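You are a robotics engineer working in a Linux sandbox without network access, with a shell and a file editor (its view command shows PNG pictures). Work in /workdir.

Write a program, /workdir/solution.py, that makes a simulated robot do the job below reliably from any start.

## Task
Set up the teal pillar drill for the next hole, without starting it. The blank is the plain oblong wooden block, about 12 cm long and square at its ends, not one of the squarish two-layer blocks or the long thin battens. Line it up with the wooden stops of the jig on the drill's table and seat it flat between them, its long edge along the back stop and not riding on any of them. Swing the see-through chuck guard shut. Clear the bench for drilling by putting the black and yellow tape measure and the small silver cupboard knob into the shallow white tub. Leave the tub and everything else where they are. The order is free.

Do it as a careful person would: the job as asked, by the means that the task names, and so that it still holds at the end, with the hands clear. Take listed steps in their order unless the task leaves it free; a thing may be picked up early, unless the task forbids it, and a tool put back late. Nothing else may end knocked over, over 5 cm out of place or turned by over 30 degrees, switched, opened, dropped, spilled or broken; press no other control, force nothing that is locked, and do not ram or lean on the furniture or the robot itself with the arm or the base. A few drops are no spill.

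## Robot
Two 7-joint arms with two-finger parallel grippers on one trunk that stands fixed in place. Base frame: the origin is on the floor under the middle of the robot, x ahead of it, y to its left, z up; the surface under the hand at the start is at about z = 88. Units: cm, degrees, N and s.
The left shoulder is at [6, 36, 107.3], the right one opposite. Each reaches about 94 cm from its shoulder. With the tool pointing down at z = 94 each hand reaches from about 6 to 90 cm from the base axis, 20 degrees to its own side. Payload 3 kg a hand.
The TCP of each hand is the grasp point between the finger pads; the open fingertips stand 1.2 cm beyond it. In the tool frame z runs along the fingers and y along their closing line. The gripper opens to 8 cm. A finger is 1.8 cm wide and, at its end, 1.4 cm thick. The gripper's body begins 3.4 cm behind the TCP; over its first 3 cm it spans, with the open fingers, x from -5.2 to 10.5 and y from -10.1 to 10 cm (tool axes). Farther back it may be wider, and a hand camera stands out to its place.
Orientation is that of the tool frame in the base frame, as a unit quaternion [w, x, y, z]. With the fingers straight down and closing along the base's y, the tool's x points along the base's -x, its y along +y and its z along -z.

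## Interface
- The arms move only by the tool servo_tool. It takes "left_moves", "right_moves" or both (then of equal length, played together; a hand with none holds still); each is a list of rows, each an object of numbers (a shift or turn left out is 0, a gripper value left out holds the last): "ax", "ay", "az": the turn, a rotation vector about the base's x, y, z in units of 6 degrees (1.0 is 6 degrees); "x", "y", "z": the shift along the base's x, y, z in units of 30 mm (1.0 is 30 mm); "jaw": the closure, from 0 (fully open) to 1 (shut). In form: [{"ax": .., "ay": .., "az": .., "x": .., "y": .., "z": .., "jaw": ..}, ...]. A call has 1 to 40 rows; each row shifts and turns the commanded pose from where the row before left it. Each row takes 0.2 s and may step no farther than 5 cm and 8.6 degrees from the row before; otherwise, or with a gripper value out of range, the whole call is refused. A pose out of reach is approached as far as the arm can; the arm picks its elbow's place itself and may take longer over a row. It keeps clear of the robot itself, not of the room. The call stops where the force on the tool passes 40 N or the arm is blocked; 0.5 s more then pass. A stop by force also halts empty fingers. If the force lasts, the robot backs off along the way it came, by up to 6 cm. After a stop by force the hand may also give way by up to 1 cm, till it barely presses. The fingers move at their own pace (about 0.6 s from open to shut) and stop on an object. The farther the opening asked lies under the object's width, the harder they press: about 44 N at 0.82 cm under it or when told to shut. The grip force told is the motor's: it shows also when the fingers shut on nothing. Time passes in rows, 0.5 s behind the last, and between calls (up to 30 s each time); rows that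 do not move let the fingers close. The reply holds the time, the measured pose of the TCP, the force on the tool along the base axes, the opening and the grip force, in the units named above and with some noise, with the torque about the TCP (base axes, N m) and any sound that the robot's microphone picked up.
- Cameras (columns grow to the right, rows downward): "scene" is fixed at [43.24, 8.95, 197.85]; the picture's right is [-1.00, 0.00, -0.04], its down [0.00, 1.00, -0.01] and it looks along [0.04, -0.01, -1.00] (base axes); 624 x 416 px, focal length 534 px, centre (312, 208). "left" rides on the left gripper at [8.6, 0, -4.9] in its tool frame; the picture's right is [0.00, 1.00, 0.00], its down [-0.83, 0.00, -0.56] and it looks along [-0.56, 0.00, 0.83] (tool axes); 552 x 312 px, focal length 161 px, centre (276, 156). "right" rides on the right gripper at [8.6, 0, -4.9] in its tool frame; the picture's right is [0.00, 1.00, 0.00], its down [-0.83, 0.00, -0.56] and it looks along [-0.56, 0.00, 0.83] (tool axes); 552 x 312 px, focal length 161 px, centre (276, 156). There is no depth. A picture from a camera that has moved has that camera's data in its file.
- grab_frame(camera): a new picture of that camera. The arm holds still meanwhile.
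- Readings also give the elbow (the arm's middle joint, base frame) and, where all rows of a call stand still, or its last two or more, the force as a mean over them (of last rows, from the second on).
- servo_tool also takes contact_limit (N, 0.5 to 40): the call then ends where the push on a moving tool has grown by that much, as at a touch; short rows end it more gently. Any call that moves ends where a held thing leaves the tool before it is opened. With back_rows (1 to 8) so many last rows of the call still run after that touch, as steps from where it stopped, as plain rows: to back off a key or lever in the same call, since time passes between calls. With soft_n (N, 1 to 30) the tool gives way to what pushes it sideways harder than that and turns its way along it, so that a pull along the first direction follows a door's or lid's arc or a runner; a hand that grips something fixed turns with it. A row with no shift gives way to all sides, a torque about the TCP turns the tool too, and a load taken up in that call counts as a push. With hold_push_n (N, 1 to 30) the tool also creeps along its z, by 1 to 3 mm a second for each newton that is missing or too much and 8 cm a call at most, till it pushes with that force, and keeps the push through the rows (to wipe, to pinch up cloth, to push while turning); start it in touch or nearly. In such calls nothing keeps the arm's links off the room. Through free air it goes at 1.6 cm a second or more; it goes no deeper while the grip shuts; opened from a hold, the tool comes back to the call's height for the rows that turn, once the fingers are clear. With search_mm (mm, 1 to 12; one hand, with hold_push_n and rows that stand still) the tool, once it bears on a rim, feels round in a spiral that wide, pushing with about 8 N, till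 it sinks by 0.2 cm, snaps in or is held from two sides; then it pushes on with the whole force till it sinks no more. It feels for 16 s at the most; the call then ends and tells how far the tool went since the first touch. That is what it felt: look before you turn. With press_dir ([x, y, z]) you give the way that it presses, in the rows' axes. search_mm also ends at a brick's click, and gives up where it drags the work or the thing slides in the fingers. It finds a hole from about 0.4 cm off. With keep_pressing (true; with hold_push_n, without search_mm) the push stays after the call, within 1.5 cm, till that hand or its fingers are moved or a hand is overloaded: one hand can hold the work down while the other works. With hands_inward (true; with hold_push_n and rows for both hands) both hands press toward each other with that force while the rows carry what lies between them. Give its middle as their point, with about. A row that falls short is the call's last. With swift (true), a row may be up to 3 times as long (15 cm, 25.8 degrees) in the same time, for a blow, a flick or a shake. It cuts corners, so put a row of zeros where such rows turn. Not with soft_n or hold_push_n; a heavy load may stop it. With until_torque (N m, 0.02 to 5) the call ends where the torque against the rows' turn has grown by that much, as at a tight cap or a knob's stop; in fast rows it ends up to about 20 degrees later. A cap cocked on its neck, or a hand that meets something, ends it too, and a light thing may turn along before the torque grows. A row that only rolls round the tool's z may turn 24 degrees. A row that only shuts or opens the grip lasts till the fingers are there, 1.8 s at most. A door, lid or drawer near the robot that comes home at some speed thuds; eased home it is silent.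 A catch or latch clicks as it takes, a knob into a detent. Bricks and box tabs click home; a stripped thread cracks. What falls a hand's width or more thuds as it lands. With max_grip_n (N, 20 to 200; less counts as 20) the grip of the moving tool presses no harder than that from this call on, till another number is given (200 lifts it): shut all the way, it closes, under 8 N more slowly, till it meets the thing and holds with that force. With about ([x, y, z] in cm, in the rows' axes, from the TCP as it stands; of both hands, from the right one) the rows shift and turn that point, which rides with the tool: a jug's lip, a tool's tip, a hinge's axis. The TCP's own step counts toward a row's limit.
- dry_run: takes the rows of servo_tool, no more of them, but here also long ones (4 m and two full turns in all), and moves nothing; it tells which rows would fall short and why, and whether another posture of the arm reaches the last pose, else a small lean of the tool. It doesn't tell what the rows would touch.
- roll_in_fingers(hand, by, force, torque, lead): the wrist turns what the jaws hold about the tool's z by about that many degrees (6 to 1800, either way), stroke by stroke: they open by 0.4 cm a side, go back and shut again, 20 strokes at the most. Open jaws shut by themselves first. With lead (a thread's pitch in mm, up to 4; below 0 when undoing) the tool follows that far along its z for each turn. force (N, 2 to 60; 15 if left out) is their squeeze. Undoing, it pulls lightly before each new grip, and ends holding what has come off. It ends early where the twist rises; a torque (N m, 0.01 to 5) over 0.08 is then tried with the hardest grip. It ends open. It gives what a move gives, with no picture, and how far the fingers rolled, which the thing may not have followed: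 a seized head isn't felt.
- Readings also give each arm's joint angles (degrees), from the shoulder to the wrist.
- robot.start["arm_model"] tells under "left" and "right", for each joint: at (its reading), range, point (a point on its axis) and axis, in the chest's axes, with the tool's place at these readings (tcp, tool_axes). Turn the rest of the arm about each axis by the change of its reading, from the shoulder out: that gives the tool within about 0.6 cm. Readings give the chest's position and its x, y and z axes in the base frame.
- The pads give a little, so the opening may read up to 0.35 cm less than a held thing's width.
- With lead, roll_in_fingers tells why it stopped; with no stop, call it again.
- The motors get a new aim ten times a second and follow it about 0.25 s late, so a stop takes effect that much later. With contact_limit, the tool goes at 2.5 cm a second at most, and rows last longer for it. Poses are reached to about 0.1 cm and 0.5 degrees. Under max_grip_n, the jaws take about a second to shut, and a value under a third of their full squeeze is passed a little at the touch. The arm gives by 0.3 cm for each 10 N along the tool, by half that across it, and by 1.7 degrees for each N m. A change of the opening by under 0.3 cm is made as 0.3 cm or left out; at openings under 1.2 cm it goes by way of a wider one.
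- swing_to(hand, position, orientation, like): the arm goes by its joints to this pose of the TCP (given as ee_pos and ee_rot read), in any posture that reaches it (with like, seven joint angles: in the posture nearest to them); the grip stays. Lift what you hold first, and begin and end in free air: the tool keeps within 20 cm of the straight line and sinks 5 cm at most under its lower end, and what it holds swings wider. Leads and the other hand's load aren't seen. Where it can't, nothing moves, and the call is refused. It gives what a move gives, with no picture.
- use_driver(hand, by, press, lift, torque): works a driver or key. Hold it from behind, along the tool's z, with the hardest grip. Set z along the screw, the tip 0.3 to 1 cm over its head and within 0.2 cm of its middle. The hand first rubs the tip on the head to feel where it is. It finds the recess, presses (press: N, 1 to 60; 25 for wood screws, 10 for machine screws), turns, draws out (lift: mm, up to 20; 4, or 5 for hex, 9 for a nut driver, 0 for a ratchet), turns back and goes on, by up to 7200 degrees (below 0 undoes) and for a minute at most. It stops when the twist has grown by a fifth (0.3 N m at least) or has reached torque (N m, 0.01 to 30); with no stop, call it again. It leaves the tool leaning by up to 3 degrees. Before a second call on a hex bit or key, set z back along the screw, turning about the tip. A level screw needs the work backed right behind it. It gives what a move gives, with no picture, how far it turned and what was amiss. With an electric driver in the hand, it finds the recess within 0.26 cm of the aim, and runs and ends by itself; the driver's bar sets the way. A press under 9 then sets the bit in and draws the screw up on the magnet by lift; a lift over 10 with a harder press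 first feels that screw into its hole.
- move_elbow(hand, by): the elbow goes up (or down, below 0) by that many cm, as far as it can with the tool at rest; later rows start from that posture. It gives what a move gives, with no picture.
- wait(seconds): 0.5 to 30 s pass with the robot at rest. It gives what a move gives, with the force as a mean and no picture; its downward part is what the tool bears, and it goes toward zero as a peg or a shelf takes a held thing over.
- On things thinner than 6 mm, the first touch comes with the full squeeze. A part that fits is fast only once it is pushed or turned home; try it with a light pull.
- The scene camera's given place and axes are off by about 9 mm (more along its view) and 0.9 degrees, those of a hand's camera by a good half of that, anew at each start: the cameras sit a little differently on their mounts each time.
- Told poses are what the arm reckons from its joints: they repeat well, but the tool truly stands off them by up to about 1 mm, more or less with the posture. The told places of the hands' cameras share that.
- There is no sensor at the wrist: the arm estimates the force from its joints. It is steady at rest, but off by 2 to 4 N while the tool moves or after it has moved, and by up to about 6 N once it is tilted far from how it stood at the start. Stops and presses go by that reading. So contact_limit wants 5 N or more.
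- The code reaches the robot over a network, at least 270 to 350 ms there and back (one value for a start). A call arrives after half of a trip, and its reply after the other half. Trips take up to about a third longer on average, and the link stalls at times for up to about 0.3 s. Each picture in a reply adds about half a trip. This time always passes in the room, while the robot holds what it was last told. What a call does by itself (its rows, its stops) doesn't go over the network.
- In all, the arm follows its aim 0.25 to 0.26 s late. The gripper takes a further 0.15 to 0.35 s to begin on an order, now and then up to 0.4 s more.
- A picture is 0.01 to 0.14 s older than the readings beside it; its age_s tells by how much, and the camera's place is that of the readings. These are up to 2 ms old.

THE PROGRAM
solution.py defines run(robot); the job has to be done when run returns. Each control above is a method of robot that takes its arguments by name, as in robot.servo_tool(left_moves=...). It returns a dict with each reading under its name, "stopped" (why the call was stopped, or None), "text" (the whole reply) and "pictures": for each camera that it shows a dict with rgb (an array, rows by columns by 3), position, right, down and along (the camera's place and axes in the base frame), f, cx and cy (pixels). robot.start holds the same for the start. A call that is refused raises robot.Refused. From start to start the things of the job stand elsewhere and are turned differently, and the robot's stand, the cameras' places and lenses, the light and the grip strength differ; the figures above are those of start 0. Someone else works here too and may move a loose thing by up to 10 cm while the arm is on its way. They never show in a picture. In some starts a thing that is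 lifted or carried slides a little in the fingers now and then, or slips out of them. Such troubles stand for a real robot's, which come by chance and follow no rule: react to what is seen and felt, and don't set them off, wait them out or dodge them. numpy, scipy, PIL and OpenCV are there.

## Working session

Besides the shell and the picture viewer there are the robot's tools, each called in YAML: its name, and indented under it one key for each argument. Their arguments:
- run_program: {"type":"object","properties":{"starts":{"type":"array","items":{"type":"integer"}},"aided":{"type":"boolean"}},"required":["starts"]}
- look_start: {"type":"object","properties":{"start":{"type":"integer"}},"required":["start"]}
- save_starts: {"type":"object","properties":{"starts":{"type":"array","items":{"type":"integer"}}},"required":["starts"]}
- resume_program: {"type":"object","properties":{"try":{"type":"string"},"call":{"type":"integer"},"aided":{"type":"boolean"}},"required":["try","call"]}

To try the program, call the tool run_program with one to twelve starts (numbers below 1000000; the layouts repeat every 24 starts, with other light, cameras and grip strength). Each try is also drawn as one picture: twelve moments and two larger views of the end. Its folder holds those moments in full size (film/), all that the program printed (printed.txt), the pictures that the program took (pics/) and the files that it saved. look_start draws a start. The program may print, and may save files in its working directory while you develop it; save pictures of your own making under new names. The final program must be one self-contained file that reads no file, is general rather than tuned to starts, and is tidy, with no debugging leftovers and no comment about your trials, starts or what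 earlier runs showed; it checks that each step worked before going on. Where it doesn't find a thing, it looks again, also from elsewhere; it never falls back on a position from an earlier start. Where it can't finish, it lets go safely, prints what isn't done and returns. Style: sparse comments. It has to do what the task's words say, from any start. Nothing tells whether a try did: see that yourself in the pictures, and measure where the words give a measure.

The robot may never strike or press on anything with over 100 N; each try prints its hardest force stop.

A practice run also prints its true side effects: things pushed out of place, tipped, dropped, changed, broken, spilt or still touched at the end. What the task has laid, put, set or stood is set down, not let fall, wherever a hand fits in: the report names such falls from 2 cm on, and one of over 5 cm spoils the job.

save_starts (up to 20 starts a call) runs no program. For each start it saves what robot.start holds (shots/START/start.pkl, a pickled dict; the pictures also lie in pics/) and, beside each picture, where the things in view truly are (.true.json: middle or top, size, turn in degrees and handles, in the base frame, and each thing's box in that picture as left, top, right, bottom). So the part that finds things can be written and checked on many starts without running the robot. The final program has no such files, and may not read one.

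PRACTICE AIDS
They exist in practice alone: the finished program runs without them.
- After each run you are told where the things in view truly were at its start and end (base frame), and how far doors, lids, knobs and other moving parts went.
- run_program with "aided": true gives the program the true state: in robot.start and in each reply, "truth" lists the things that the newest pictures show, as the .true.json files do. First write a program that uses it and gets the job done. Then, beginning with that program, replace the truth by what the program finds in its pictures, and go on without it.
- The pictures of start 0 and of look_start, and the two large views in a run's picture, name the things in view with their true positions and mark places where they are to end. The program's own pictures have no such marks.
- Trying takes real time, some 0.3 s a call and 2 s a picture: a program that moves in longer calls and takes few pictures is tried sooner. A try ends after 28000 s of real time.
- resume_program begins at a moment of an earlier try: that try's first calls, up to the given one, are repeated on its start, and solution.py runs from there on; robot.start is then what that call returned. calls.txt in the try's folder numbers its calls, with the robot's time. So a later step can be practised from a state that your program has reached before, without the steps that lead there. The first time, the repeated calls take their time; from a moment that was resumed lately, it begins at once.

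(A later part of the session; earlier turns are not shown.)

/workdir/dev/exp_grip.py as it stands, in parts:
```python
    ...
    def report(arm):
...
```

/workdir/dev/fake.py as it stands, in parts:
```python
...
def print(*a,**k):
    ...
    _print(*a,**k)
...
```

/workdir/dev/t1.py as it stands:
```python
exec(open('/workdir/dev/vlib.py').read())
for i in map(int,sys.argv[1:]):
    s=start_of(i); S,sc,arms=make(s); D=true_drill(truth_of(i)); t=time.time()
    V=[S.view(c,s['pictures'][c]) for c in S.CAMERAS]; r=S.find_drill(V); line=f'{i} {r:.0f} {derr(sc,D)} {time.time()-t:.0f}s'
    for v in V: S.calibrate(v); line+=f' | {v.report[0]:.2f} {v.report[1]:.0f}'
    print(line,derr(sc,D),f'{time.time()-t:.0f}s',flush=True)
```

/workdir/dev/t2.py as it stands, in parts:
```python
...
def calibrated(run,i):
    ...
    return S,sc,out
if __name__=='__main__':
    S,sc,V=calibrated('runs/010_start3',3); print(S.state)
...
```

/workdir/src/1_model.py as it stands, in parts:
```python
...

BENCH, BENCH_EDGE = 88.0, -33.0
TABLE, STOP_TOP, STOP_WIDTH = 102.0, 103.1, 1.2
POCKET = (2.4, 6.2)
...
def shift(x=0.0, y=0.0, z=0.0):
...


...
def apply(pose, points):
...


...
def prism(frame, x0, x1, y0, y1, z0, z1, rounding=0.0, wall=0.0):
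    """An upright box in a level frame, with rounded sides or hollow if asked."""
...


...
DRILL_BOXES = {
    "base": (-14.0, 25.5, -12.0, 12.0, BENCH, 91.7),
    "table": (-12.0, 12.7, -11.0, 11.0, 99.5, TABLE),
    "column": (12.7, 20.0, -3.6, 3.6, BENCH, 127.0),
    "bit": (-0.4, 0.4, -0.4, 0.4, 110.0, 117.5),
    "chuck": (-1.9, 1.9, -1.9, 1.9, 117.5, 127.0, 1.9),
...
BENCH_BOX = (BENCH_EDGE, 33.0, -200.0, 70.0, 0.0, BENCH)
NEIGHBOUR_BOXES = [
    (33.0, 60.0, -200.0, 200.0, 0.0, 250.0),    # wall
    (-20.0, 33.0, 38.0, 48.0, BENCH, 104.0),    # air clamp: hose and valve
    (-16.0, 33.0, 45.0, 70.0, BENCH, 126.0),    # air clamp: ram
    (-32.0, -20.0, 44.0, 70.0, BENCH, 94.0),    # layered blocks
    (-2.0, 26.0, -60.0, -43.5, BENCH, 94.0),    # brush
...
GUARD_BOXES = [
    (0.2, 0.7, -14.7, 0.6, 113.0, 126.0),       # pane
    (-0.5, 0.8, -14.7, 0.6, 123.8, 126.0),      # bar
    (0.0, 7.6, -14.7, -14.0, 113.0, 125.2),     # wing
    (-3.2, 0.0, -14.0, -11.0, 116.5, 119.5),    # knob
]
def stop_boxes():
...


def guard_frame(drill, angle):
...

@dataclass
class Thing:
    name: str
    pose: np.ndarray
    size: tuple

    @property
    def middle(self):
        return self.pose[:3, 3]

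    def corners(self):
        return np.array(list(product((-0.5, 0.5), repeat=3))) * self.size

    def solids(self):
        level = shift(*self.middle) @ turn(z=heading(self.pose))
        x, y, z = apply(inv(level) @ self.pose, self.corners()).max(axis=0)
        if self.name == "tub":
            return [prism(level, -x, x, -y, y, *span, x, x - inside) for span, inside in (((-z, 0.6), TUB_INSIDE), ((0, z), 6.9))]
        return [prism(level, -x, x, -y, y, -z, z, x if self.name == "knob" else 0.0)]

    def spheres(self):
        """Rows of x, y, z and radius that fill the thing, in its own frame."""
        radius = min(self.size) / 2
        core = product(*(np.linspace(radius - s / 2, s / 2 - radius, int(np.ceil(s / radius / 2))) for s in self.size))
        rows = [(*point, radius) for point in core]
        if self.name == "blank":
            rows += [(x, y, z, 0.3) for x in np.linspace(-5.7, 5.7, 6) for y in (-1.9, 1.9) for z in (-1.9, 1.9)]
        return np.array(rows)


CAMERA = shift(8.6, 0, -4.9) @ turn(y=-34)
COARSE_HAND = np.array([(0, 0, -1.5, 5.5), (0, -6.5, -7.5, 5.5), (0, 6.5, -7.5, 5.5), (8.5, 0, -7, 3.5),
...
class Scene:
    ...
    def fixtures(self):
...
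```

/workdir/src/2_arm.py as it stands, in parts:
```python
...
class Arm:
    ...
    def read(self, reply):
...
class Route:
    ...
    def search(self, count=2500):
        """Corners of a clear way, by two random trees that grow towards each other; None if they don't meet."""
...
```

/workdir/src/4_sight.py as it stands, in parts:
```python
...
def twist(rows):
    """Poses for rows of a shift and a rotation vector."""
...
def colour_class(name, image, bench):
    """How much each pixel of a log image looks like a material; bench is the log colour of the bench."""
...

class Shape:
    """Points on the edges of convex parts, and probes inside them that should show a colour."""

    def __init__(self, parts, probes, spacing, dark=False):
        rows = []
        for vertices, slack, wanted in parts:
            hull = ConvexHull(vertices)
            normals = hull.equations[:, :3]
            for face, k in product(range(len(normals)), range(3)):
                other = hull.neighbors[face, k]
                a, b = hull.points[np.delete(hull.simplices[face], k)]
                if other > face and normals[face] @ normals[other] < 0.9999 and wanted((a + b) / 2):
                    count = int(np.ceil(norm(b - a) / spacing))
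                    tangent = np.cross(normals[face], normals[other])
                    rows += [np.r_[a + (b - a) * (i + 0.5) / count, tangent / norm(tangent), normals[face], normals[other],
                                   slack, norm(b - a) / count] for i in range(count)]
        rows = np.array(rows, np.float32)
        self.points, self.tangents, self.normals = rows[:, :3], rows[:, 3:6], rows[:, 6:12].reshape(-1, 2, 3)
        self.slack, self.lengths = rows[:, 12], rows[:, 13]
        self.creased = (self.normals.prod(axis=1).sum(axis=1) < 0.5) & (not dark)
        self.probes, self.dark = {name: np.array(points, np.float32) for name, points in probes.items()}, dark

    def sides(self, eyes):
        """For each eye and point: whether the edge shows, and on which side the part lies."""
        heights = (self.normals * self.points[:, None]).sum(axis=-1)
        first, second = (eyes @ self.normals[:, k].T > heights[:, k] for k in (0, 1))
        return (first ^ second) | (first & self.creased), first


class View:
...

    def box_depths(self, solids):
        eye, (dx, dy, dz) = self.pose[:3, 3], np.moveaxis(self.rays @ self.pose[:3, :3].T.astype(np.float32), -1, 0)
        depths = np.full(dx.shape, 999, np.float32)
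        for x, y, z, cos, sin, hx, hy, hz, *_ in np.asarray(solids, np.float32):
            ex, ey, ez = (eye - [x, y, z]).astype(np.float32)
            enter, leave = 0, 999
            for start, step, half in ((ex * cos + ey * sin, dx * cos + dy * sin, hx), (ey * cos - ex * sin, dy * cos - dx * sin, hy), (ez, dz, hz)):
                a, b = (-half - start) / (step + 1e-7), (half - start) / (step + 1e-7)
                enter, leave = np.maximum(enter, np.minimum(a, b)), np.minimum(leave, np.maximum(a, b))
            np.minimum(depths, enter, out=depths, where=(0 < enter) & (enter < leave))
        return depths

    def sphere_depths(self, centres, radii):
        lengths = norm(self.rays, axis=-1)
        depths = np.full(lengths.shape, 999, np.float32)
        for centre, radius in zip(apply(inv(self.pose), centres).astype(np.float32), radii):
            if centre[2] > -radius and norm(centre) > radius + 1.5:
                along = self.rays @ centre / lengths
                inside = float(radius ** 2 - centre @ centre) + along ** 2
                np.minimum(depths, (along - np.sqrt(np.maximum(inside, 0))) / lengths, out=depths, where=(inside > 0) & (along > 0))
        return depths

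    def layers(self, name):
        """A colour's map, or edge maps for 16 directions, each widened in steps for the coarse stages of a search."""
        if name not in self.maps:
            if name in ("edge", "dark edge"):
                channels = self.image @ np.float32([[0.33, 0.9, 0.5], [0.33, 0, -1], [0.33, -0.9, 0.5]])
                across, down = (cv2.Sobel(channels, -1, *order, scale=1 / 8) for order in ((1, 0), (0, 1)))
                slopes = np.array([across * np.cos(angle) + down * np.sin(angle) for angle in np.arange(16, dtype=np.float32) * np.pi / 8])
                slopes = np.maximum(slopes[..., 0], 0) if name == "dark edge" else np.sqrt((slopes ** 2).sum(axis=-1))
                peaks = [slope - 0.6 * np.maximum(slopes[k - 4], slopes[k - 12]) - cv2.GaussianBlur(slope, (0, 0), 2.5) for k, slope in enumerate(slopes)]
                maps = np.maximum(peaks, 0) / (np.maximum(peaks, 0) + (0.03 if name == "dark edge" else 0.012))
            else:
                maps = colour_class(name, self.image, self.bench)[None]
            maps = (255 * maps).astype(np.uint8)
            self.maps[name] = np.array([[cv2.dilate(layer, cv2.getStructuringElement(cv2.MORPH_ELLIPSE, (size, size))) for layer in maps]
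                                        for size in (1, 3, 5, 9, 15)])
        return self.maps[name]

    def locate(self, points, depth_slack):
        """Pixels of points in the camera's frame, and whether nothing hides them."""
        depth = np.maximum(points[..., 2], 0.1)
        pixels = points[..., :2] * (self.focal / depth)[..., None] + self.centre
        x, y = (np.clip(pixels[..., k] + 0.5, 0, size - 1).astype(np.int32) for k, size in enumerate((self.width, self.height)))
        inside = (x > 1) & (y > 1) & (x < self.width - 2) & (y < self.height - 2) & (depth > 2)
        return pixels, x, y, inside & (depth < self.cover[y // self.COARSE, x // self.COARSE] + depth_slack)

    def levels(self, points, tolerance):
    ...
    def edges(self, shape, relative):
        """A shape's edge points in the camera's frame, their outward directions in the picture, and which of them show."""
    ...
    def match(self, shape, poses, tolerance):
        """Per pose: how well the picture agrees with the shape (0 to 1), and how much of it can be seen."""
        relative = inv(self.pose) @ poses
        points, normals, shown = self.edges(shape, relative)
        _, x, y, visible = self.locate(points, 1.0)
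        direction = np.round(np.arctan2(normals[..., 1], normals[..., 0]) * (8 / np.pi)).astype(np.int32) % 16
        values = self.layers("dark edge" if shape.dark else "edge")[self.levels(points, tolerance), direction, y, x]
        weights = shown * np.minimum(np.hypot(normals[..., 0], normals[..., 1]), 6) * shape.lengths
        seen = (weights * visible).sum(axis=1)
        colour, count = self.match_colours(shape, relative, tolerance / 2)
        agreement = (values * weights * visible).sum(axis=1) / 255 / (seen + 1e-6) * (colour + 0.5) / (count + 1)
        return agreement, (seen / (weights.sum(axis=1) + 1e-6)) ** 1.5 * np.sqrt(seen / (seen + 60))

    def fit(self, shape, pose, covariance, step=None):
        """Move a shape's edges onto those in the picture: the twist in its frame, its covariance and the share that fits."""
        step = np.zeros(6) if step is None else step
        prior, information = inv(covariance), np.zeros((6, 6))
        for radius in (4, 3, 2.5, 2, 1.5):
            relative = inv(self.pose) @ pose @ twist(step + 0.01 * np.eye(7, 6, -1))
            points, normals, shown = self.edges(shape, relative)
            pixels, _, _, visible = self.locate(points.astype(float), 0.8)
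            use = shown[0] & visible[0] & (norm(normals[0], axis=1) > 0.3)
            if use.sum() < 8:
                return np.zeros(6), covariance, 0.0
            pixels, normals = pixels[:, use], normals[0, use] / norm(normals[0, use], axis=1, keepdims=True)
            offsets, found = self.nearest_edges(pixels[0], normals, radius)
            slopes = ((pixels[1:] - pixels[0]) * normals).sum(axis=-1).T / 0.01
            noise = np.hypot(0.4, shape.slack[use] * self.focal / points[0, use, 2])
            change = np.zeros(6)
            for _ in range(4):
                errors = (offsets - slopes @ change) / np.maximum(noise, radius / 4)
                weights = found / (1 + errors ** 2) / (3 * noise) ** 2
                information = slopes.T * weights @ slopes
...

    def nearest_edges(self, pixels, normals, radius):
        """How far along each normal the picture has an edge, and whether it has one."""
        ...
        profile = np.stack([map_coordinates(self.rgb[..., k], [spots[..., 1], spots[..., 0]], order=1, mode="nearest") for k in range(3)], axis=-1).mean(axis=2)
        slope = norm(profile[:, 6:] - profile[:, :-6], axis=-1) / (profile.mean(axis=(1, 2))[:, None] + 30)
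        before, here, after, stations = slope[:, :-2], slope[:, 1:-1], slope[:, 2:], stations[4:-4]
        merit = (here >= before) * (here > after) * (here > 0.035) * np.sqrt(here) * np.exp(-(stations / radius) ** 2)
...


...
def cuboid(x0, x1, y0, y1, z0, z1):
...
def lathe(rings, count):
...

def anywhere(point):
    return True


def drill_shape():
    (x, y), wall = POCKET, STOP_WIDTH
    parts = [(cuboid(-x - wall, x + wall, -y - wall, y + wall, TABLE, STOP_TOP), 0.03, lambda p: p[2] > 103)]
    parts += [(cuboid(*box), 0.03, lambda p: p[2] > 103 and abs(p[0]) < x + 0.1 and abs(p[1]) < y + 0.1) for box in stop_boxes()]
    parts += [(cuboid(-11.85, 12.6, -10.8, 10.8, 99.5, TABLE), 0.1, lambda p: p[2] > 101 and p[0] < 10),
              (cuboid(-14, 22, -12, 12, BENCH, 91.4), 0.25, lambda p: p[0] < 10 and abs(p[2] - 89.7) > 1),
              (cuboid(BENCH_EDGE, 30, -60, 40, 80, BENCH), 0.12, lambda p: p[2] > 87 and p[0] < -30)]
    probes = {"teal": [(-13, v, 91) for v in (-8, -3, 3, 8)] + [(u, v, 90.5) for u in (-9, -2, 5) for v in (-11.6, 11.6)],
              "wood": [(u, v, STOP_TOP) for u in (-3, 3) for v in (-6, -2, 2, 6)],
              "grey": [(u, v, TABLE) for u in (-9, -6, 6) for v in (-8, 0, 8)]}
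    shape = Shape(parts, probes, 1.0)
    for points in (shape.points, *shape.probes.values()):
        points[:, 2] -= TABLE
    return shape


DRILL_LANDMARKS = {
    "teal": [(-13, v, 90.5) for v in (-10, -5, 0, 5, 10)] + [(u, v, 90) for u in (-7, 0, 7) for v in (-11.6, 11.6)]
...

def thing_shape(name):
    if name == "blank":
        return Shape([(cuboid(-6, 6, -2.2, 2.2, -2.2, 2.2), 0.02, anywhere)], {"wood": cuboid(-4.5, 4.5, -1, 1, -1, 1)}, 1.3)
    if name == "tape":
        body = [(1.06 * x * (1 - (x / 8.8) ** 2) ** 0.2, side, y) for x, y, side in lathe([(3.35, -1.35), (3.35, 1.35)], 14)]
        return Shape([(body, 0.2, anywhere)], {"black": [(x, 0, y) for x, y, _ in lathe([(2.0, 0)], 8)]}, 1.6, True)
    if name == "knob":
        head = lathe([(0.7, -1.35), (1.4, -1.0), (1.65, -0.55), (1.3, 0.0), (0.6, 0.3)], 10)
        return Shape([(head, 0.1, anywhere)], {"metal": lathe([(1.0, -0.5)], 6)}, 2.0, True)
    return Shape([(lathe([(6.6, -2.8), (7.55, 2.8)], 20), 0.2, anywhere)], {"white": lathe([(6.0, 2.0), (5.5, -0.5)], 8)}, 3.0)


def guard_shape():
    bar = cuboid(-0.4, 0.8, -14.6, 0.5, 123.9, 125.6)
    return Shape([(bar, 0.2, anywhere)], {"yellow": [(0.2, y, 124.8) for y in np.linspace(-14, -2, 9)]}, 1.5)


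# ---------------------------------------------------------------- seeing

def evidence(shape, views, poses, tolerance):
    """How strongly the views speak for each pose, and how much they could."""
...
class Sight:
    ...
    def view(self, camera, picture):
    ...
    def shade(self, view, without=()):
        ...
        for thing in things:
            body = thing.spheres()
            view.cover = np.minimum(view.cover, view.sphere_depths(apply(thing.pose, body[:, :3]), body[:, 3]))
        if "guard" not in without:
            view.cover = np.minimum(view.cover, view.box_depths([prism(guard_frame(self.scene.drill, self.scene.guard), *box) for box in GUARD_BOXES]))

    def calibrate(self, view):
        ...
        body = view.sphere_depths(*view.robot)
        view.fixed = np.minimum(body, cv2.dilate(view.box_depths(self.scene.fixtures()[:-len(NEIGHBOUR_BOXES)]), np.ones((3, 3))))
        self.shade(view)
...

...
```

View /workdir/view/a.png

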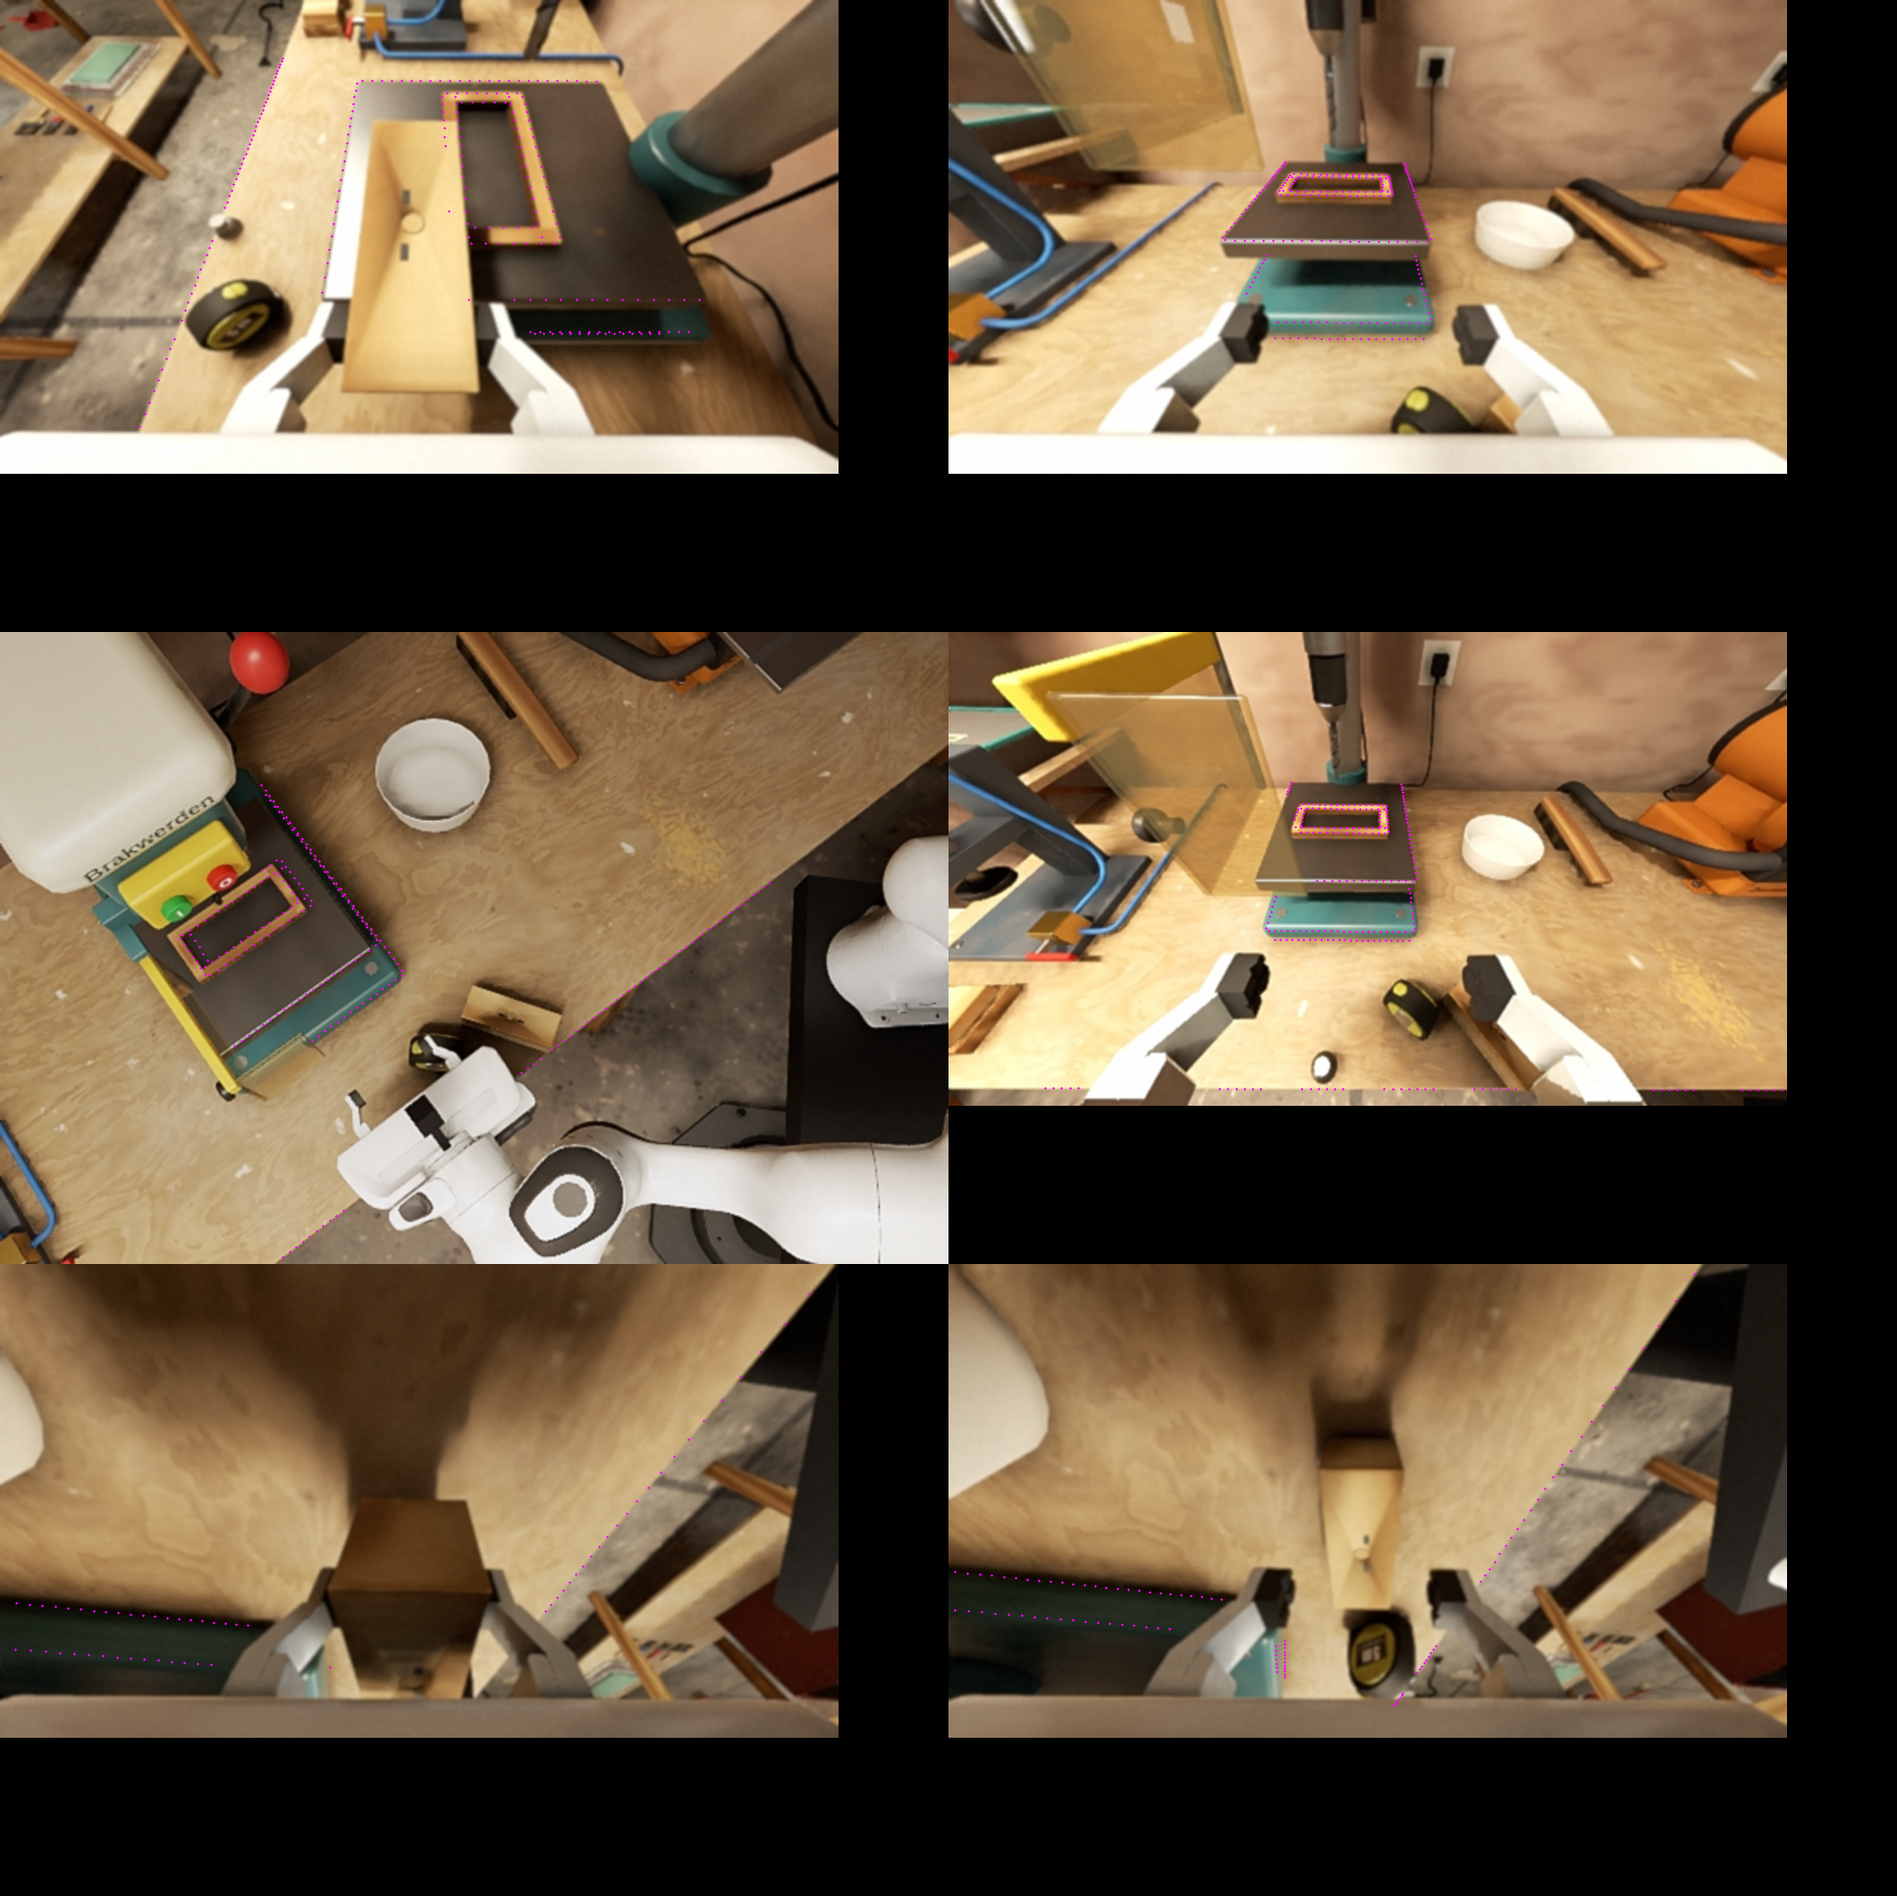

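```bash
cd /workdir && python - <<'E'
p='/workdir/src/4_sight.py'; s=open(p).read()
a=s.index("class Shape:"); b=s.index("    def sides(self")
s=s[:a]+'''@dataclass
class Part:
    """A convex part. tone is 1 if it is darker than its surroundings and -1 if lighter; slack is in cm."""
    vertices: list
    slack: float
    tone: int = 0
    creased: bool = False
    wanted: object = None


class Shape:
    """Points on the edges of convex parts, and probes that should show a colour."""

    def __init__(self, parts, probes, spacing):
        rows = []
        for part in parts:
            hull = ConvexHull(part.vertices)
            for face, k in product(range(hull.nsimplex), range(3)):
                other = hull.neighbors[face, k]
                a, b = hull.points[np.delete(hull.simplices[face], k)]
                upper, lower = sorted(hull.equations[[face, other], :3], key=lambda normal: -normal[2])
                if other > face and upper @ lower < 0.9999 and (not part.wanted or part.wanted(*(a + b) / 2)):
                    count, tangent = int(np.ceil(norm(b - a) / spacing)), np.cross(upper, lower)
                    rows += [np.r_[a + (b - a) * (i + 0.5) / count, tangent / norm(tangent), upper, lower,
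                                   norm(b - a) / count, part.slack, part.tone, part.creased] for i in range(count)]
        rows = np.array(rows, np.float32)
        self.points, self.tangents, self.normals = rows[:, :3], rows[:, 3:6], rows[:, 6:12].reshape(-1, 2, 3)
        self.lengths, self.slack, self.tone, self.creased = rows[:, 12], rows[:, 13], rows[:, 14].astype(int), rows[:, 15] > 0
        self.probes = {name: np.array(points, np.float32) for name, points in probes.items()}

'''+s[b:]
a=s.index("    def box_depths"); b=s.index("    def sphere_depths")
s=s[:a]+'''    def box_depths(self, frame, boxes):
        eye = inv(frame) @ self.pose
        steps = 1 / (np.moveaxis(self.rays @ eye[:3, :3].T.astype(np.float32), -1, 0) + 1e-7)
        depths = np.full(steps.shape[1:], 999, np.float32)
        for box in boxes:
            low, high = (np.reshape(box[:6], (3, 2)).T - eye[:3, 3]).astype(np.float32)[..., None, None] * steps
            enter, leave = np.minimum(low, high).max(axis=0), np.maximum(low, high).min(axis=0)
            np.minimum(depths, enter, out=depths, where=(0 < enter) & (enter < leave))
        return depths

'''+s[b:]
a=s.index("    def layers"); b=s.index("    def locate")
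s=s[:a]+'''    def edge_maps(self):
        """Sharp edges for 16 directions; first of any kind, then only those that get lighter that way."""
        channels = self.image @ np.float32([[0.33, 0.9, 0.5], [0.33, 0, -1], [0.33, -0.9, 0.5]])
        across, down = (cv2.Sobel(channels, -1, *order, scale=1 / 8) for order in ((1, 0), (0, 1)))
        slopes = np.array([across * np.cos(angle) + down * np.sin(angle) for angle in np.arange(8, dtype=np.float32) * np.pi / 8])
        strengths = np.sqrt(np.einsum("...k,...k", slopes, slopes))
        peaks = np.maximum([strength - 0.6 * strengths[k - 4] - cv2.GaussianBlur(strength, (0, 0), 2.5) for k, strength in enumerate(strengths)], 0)
        faint, bold = peaks / (peaks + 0.012), peaks / (peaks + 0.025)
        return np.r_[faint, faint, bold * (slopes[..., 0] > 0), bold * (slopes[..., 0] < 0)]

    def layers(self, name):
        """The edge maps or a colour's map, widened in steps for the coarse stages of a search."""
        if name not in self.maps:
            maps = self.edge_maps() if name == "edges" else colour_class(name, self.image, self.bench)[None]
            discs = [cv2.getStructuringElement(cv2.MORPH_ELLIPSE, (size, size)) for size in (1, 3, 5, 9, 15)]
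            self.maps[name] = np.array([[cv2.dilate(layer, disc) for layer in (255 * maps).astype(np.uint8)] for disc in discs])
        return self.maps[name]

'''+s[b:]
s=s.replace("""        direction = np.round(np.arctan2(normals[..., 1], normals[..., 0]) * (8 / np.pi)).astype(np.int32) % 16
        values = self.layers("dark edge" if shape.dark else "edge")[self.levels(points, tolerance), direction, y, x]
""","""        direction = (np.round(np.arctan2(normals[..., 1], normals[..., 0]) * (8 / np.pi)).astype(np.int32) + 8 * (shape.tone < 0)) % 16
        values = self.layers("edges")[self.levels(points, tolerance), direction + 16 * abs(shape.tone), y, x]
""")
s=s.replace("self.nearest_edges(pixels[0], normals, radius)","self.nearest_edges(pixels[0], normals, shape.tone[use], radius)")
s=s.replace("def nearest_edges(self, pixels, normals, radius)","def nearest_edges(self, pixels, normals, tones, radius)")
s=s.replace("""        slope = norm(profile[:, 6:] - profile[:, :-6], axis=-1) / (profile.mean(axis=(1, 2))[:, None] + 30)
""","""        change = profile[:, 6:] - profile[:, :-6]
        slope = norm(change, axis=-1) / (profile.mean(axis=(1, 2))[:, None] + 30) * (change.sum(axis=-1) * tones[:, None] >= 0)
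""")
a=s.index("def anywhere"); b=s.index("DRILL_LANDMARKS = {")
s=s[:a]+'''def drill_shape():
    """The jig, the table, the base and the bench's edge, from the middle of the jig."""
    (x, y), top, bench = POCKET, STOP_TOP - TABLE, BENCH - TABLE
    far_x, far_y = x + STOP_WIDTH, y + STOP_WIDTH
    base = cuboid(-13.8, 22, -12.3, 12.3, bench, bench + 3.0) + cuboid(-13.2, 22, -11.7, 11.7, bench, bench + 3.7)
    parts = [Part(cuboid(-far_x, far_x, -far_y, far_y, 0, top), 0.03, -1, True, lambda u, v, z: z > 1),
             *(Part(cuboid(*box[:4], 0, top), 0.03, -1, True, lambda u, v, z: z > 1 and abs(u) < x + 0.1 and abs(v) < y + 0.1) for box in stop_boxes()),
             Part(cuboid(-11.85, 12.6, -10.8, 10.8, -2.5, 0), 0.1, 0, False, lambda u, v, z: abs(z + 1.25) > 1 and u < 10),
             Part(base, 0.2, 1, False, lambda u, v, z: u < 10 and (abs(v) < 1 or u > 0)),
             Part(cuboid(BENCH_EDGE, 30, -60, 40, bench - 4, bench), 0.1, 0, True, lambda u, v, z: z > bench - 1 and u < -30)]
    probes = {"teal": [(-13, v, bench + 3) for v in (-8, -3, 3, 8)] + [(u, v, bench + 2.5) for u in (-9, -2, 5) for v in (-11.8, 11.8)],
              "wood": [(u, v, top) for u in (-3, 3) for v in (-6, -2, 2, 6)] + [(u, v, top) for u in (-1.5, 0, 1.5) for v in (-6.8, 6.8)],
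              "grey": [(u, v, 0) for u in (-9, -6, 0, 6) for v in (-9, -3, 3, 9)]}
    return Shape(parts, probes, 1.0)


'''+s[b:]
a=s.index("def thing_shape"); b=s.index("# ---------------------------------------------------------------- seeing")
s=s[:a]+'''def thing_shape(name):
    if name == "blank":
        return Shape([Part(cuboid(-6, 6, -2.2, 2.2, -2.2, 2.2), 0.02, 0, True)], {"wood": cuboid(-4.5, 4.5, -1, 1, -1, 1)}, 1.3)
    if name == "tape":
        body = [(1.04 * x, side, y) for x, y, side in lathe([(3.45, -1.35), (3.45, 1.35)], 14)]
        return Shape([Part(body, 0.2, 1)], {"black": [(x, 0, y) for x, y, _ in lathe([(2.0, 0)], 8)]}, 1.6)
    if name == "knob":
        head = lathe([(0.7, -1.35), (1.4, -1.0), (1.65, -0.55), (1.3, 0.0), (0.6, 0.3)], 10)
        return Shape([Part(head, 0.1, 1)], {"metal": lathe([(1.0, -0.5)], 6)}, 2.0)
    outline = lathe([(6.6, -2.8), (7.55, 2.8)], 20)
    return Shape([Part(outline, 0.2, 0, False, lambda x, y, z: z < 2), Part(outline, 0.2, 0, True, lambda x, y, z: z > 2)],
                 {"white": lathe([(6.0, 2.0), (5.5, -0.5)], 8)}, 3.0)


def guard_shape():
    bar = Part(cuboid(-0.4, 0.8, -14.6, 0.5, 123.9, 125.6), 0.2)
    return Shape([bar], {"yellow": [(0.2, y, 124.8) for y in np.linspace(-14, -2, 9)]}, 1.5)


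'''+s[b:]
s=s.replace("""            body = thing.spheres()
            view.cover = np.minimum(view.cover, view.sphere_depths(apply(thing.pose, body[:, :3]), body[:, 3]))
        if "guard" not in without:
            view.cover = np.minimum(view.cover, view.box_depths([prism(guard_frame(self.scene.drill, self.scene.guard), *box) for box in GUARD_BOXES]))
""","""            if thing.name == "tub":
                depths = view.sphere_depths(apply(thing.pose, lathe([(7.4, 2.2), (7.3, 1.0), (7.2, -0.6)], 36)), [0.8] * 108)
            else:
                depths = view.box_depths(thing.pose, [np.outer(thing.size, [-0.53, 0.53]).ravel()])
            view.cover = np.minimum(view.cover, depths)
        if "guard" not in without:
            view.cover = np.minimum(view.cover, view.box_depths(guard_frame(self.scene.drill, self.scene.guard), GUARD_BOXES))
""")
s=s.replace("view.box_depths(self.scene.fixtures()[:-len(NEIGHBOUR_BOXES)])","view.box_depths(drill, [BENCH_BOX, *DRILL_BOXES.values(), *stop_boxes()])")
open(p,'w').write(s)
E
cat > dev/t3.py <<'E'
exec(open('/workdir/dev/t2.py').read().split("if __name__")[0])
rows={}
for i in (2,3,5,7,11,14):
    S,sc,V=calibrated(f'runs/010_start{i}',i); sh=S.shapes['drill']; print(i,S.state)
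    for v in V:
        if v.report[0]<.55: continue
        pose=sc.drill@shift(z=TABLE); st,_,_=v.fit(sh,pose,np.diag([.05]*3+[.08]*3)**2); pose=pose@twist(st)
        rel=inv(v.pose)@pose@twist(0.01*np.eye(4,6,-1)); pts,nn,shown=v.edges(sh,rel); px,_,_,vis=v.locate(pts.astype(float),.8)
        use=shown[0]&vis[0]&(norm(nn[0],axis=1)>.3)&(v.focal/pts[0,:,2]>4)
        if use.sum()<5: continue
        n=nn[0,use]/norm(nn[0,use],axis=1,keepdims=True); off,found=v.nearest_edges(px[0,use],n,sh.tone[use],3)
        J=((px[1:,use]-px[0,use])*n).sum(-1).T/.01
        for p,t,o,f,j in zip(sh.points[use],sh.tangents[use],off,found,J):
            key=tuple(np.where(abs(t)>.9,np.nan,p.round(2)).astype(float).round(2).tolist()); rows.setdefault(str(key),[]).append((*j,o,f))
for k,r in sorted(rows.items()):
    r=np.array(r); fr=r[:,4].mean(); r=r[r[:,4]>0]; w=np.ones(len(r)); sc_=norm(r[:,:3],axis=1); J=r[:,:3]/sc_[:,None]; o=r[:,3]/sc_
    if len(r)<30: continue
    for _ in range(10): x=np.linalg.solve(J.T*w@J+np.eye(3)*3,J.T*w@o); e=o-J@x; w=1/(1+(e/.08)**2)
    print(k,len(r),f'found {fr:.2f}',x,f'mad {np.median(abs(e)):.3f}')
E
OMP_NUM_THREADS=1 python dev/t3.py
```

```text
2 [ 0.49 -0.3   0.04  0.39  0.27 -0.51 -0.05  0.35  0.07  0.14 -0.29  0.57  0.9  -1.38 -0.86 -0.26 -0.63  0.46 50.15 78.56 45.09]
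3 [  0.26   0.42  -0.5   -0.17   0.18  -0.46   0.01  -0.17   0.1    0.12   0.17  -0.35  -0.55  -0.3   -1.95  -0.18   0.23   0.2   92.66 -21.9  -44.99]
5 [-0.19 -0.24  0.26  0.34 -0.46  0.51 -0.03  0.69 -0.26  0.06  0.25 -0.33 -0.6  -0.69 -1.07 -0.54  0.65 -1.22 80.95 14.95 -0.01]
7 [ 0.03 -0.02 -0.41 -0.27  0.06  0.19 -0.43 -0.14 -0.29 -0.08  0.23 -0.53  1.48 -0.53 -0.93 -0.99 -1.29  0.15 76.11 14.95 -0.01]
11 [ -0.25   0.17   0.32   0.32  -0.62   0.2   -0.31   0.06   0.62   0.19   0.59   0.11  -0.74  -0.57  -0.37  -0.06  -0.85  -0.12  92.65 -14.88 -45.01]
14 [-0.4   0.   -0.76 -0.35 -0.13 -0.21  0.24 -0.19  1.04  0.39  0.24 -0.28  0.86 -0.43  0.45  0.28 -0.84  0.13 50.26 71.42 45.  ]
(-11.85, nan, -2.5) 2111 found 1.00 [-0.01  0.    0.  ] mad 0.047
(-11.85, nan, 0.0) 1310 found 1.00 [ 0.01 -0.   -0.06] mad 0.045
(-13.8, nan, -11.0) 886 found 0.98 [-0.1   0.   -0.06] mad 0.040
(-13.8, nan, -14.0) 1847 found 0.98 [ 0.06 -0.    0.14] mad 0.065
(-2.4, nan, 1.1) 2024 found 0.96 [-0.09 -0.    0.08] mad 0.020
(-3.6, nan, 1.1) 2166 found 0.93 [ 0.07  0.   -0.07] mad 0.029
(-33.0, nan, -14.0) 11687 found 1.00 [-0. -0. -0.] mad 0.019
(2.4, nan, 1.1) 1480 found 0.93 [ 0.06  0.   -0.07] mad 0.019
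(3.6, nan, 1.1) 1390 found 0.92 [-0.04 -0.    0.08] mad 0.022
(nan, -10.8, -2.5) 2446 found 1.00 [-0.   -0.09  0.04] mad 0.019
(nan, -10.8, 0.0) 1233 found 1.00 [-0.    0.07 -0.01] mad 0.074
(nan, -11.7, -10.3) 131 found 0.94 [ 0.   -0.09  0.19] mad 0.263
(nan, -12.3, -11.0) 901 found 0.77 [-0.   -0.59 -0.15] mad 0.034
(nan, -12.3, -14.0) 3576 found 0.93 [ 0.   -0.04  0.36] mad 0.053
(nan, -6.2, 1.1) 639 found 1.00 [-0.   -0.04  0.08] mad 0.027
(nan, -7.4, 1.1) 1224 found 1.00 [0.   0.03 0.1 ] mad 0.015
(nan, 10.8, -2.5) 75 found 0.99 [ 0.    0.02 -0.01] mad 0.022
(nan, 10.8, 0.0) 2034 found 1.00 [-0.    0.02 -0.1 ] mad 0.030
(nan, 11.7, -10.3) 352 found 0.74 [0.   0.25 0.13] mad 0.143
(nan, 12.3, -11.0) 700 found 0.90 [-0.    0.44 -0.  ] mad 0.014
(nan, 12.3, -14.0) 741 found 0.98 [0.   0.2  0.04] mad 0.028
(nan, 6.2, 1.1) 556 found 1.00 [-0.    0.01  0.06] mad 0.023
(nan, 7.4, 1.1) 658 found 1.00 [-0.   -0.04  0.16] mad 0.034
```

```bash
cd /workdir && python - <<'E'
p='/workdir/src/4_sight.py'; s=open(p).read()
s=s.replace("cuboid(-13.8, 22, -12.3, 12.3, bench, bench + 3.0) + cuboid(-13.2, 22, -11.7, 11.7, bench, bench + 3.7)","cuboid(-13.9, 22, -12.8, 12.8, bench + 0.5, bench + 3.0) + cuboid(-13.4, 22, -12.2, 12.2, bench, bench + 3.7)")
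s=s.replace("cuboid(-11.85, 12.6, -10.8, 10.8, -2.5, 0)","cuboid(-11.85, 12.6, -10.85, 10.85, -2.5, -0.1)")
a=s.index("    (x, y), top, bench = POCKET"); b=s.index("    base = cuboid")
s=s[:a]+"""    (x, y), top, bench = np.add(POCKET, 0.05), STOP_TOP - TABLE, BENCH - TABLE
    far_x, far_y = np.add(POCKET, STOP_WIDTH - 0.04)
    stops = ((x, far_x, -y, y), (-far_x, -x, -y, y), (-x, x, y, far_y), (-x, x, -far_y, -y))
"""+s[b:]
s=s.replace("""*(Part(cuboid(*box[:4], 0, top), 0.03, -1, True, lambda u, v, z: z > 1 and abs(u) < x + 0.1 and abs(v) < y + 0.1) for box in stop_boxes()),""","""*(Part(cuboid(*box, 0, top), 0.03, -1, True, lambda u, v, z: z > 1 and abs(u) < x + 0.1 and abs(v) < y + 0.1) for box in stops),""")
open(p,'w').write(s)
p='/workdir/src/1_model.py'; s=open(p).read()
s=s.replace('"base": (-14.0, 25.5, -12.0, 12.0, BENCH, 91.7)','"base": (-14.0, 25.5, -12.8, 12.8, BENCH, 91.7)').replace("88.0, -33.0\nTABLE, STOP_TOP, STOP_WIDTH = 102.0, 103.1","88.0, -33.0\nTABLE, STOP_TOP, STOP_WIDTH = 102.0, 103.15")
open(p,'w').write(s)
E
export OMP_NUM_THREADS=1; (python dev/t3.py > /tmp/c.txt 2>&1 & python dev/t1.py $(seq 0 23) > /tmp/a.txt 2>&1; wait); tail -n +7 /tmp/c.txt; cat /tmp/a.txt
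```

```text
(-11.85, nan, -0.1) 1313 found 1.00 [ 0.    0.   -0.04] mad 0.042
(-11.85, nan, -2.5) 2129 found 1.00 [0.01 0.   0.01] mad 0.036
(-13.4, nan, -14.0) 280 found 1.00 [0. 0. 0.] mad 0.063
(-13.9, nan, -11.0) 942 found 0.99 [-0.01 -0.   -0.07] mad 0.053
(-13.9, nan, -13.5) 1714 found 0.98 [0.05 0.   0.19] mad 0.052
(-2.45, nan, 1.15) 1828 found 1.00 [-0.04  0.    0.07] mad 0.019
(-3.56, nan, 1.15) 2196 found 0.94 [ 0.05 -0.   -0.1 ] mad 0.021
(-33.0, nan, -14.0) 11823 found 1.00 [-0.  0. -0.] mad 0.019
(2.45, nan, 1.15) 1376 found 1.00 [ 0.   -0.   -0.07] mad 0.013
(3.56, nan, 1.15) 1375 found 0.91 [-0.01 -0.    0.08] mad 0.015
(nan, -10.85, -0.1) 1249 found 1.00 [-0.    0.01 -0.  ] mad 0.138
(nan, -10.85, -2.5) 2470 found 1.00 [ 0.   -0.08  0.18] mad 0.021
(nan, -12.2, -10.3) 170 found 0.97 [ 0.   -0.04  0.13] mad 0.083
(nan, -12.2, -14.0) 275 found 0.59 [0.   0.14 0.14] mad 0.064
(nan, -12.8, -11.0) 1241 found 0.97 [0.   0.02 0.14] mad 0.035
(nan, -12.8, -13.5) 3164 found 0.94 [ 0.    0.55 -0.08] mad 0.071
(nan, -6.25, 1.15) 642 found 1.00 [-0.    0.02  0.01] mad 0.020
(nan, -7.36, 1.15) 1233 found 0.99 [-0.   -0.01  0.03] mad 0.012
(nan, 10.85, -0.1) 2045 found 1.00 [-0.    0.02 -0.05] mad 0.023
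(nan, 10.85, -2.5) 76 found 1.00 [ 0.   -0.   -0.02] mad 0.031
(nan, 12.2, -10.3) 516 found 0.97 [-0.    0.2   0.03] mad 0.062
(nan, 12.2, -14.0) 607 found 1.00 [-0.    0.19  0.01] mad 0.025
(nan, 12.8, -11.0) 809 found 0.99 [-0.    0.    0.23] mad 0.012
(nan, 12.8, -13.5) 133 found 1.00 [ 0.   -0.13  0.  ] mad 0.088
(nan, 6.25, 1.15) 558 found 1.00 [-0.   -0.01  0.01] mad 0.017
(nan, 7.36, 1.15) 701 found 1.00 [-0.    0.01  0.1 ] mad 0.022
0 50 [-0.96  0.53 -0.08] 0s | 0.99 1 | 1.00 3 | 0.99 2 [0.12 0.68 0.18] 2s
1 40 [ 0.7  -1.23 -5.25] 0s | 0.95 3 | 0.91 1 | 0.91 5 [-0.2  -0.29  0.14] 2s
2 37 [-1.02  0.41  2.82] 0s | 0.86 2 | 0.99 7 | 0.87 1 [-0.33 -0.2   0.45] 2s
3 48 [ 0.46 -0.53 -2.6 ] 0s | 0.88 1 | 1.00 1 | 1.00 3 [ 0.07 -0.44 -0.29] 2s
4 41 [-1.74 -0.06  1.55] 0s | 0.94 3 | 0.94 3 | 0.99 0 [-0.57 -0.51 -0.41] 2s
5 36 [-1.17  0.46  1.76] 0s | 0.98 3 | 0.98 5 | 0.97 3 [-0.21  0.06  0.13] 2s
6 44 [-1.03 -0.36  1.61] 0s | 0.99 1 | 0.93 3 | 0.99 1 [0.28 0.11 0.3 ] 2s
7 44 [ 0.22 -0.43 -0.49] 0s | 0.88 1 | 0.99 4 | 0.99 1 [ 0.3  -0.06 -0.28] 2s
8 49 [-0.34  0.59  0.59] 0s | 0.97 2 | 1.00 2 | 0.98 1 [ 0.32  0.09 -0.13] 2s
9 55 [-1.41 -0.07  1.24] 0s | 0.96 15 | 0.93 8 | 0.99 2 [-0.57 -0.68 -0.07] 2s
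10 49 [-0.9  -0.48 -0.62] 0s | 0.98 1 | 0.94 1 | 1.00 0 [ 0.05 -0.25 -0.18] 2s
11 42 [-0.37 -0.05  0.33] 0s | 0.94 3 | 0.69 8 | 0.97 2 [-0.51 -0.06 -0.11] 2s
12 45 [-0.13  1.1   1.98] 0s | 0.87 1 | 0.99 1 | 0.87 4 [-0.31  0.09 -0.22] 2s
13 37 [-0.33  0.13 -1.37] 0s | 0.96 2 | 0.93 10 | 0.99 4 [ 0.38 -0.14 -0.28] 2s
14 38 [ 0.93  0.05 -4.77] 0s | 0.85 2 | 0.91 10 | 0.86 1 [ 0.16 -0.14 -0.16] 2s
15 44 [ 0.89  0.27 -2.58] 0s | 0.96 1 | 0.97 1 | 0.95 3 [-0.27  0.48 -0.07] 2s
16 46 [ 0.72 -1.36 -0.33] 0s | 0.92 2 | 0.96 3 | 0.87 2 [-0.42 -0.16 -0.05] 2s
17 48 [-0.11  0.88  0.4 ] 0s | 0.95 3 | 0.98 8 | 0.97 4 [-0.64  0.43  0.23] 2s
18 38 [0.38 0.56 2.12] 0s | 0.89 3 | 0.92 3 | 0.99 2 [-0.08 -0.19 -0.08] 2s
19 46 [-0.01 -1.76 -2.28] 0s | 0.93 1 | 0.98 5 | 0.92 2 [-0.17 -0.38  0.33] 2s
20 51 [-1.21 -0.29  0.74] 0s | 0.97 1 | 0.89 7 | 0.99 6 [ 0.3  -0.6   0.18] 2s
21 34 [-0.71 -0.67 -1.33] 0s | 0.92 2 | 0.99 6 | 0.97 2 [-0.25 -0.15 -0.11] 2s
22 42 [-0.65  1.97  4.86] 0s | 0.97 3 | 0.89 5 | 1.00 1 [-0.7   0.2   0.05] 2s
23 43 [-1.91 -0.11  2.63] 0s | 0.69 2 | 0.85 1 | 0.98 1 [-1.94 -0.39 -0.17] 2s
```

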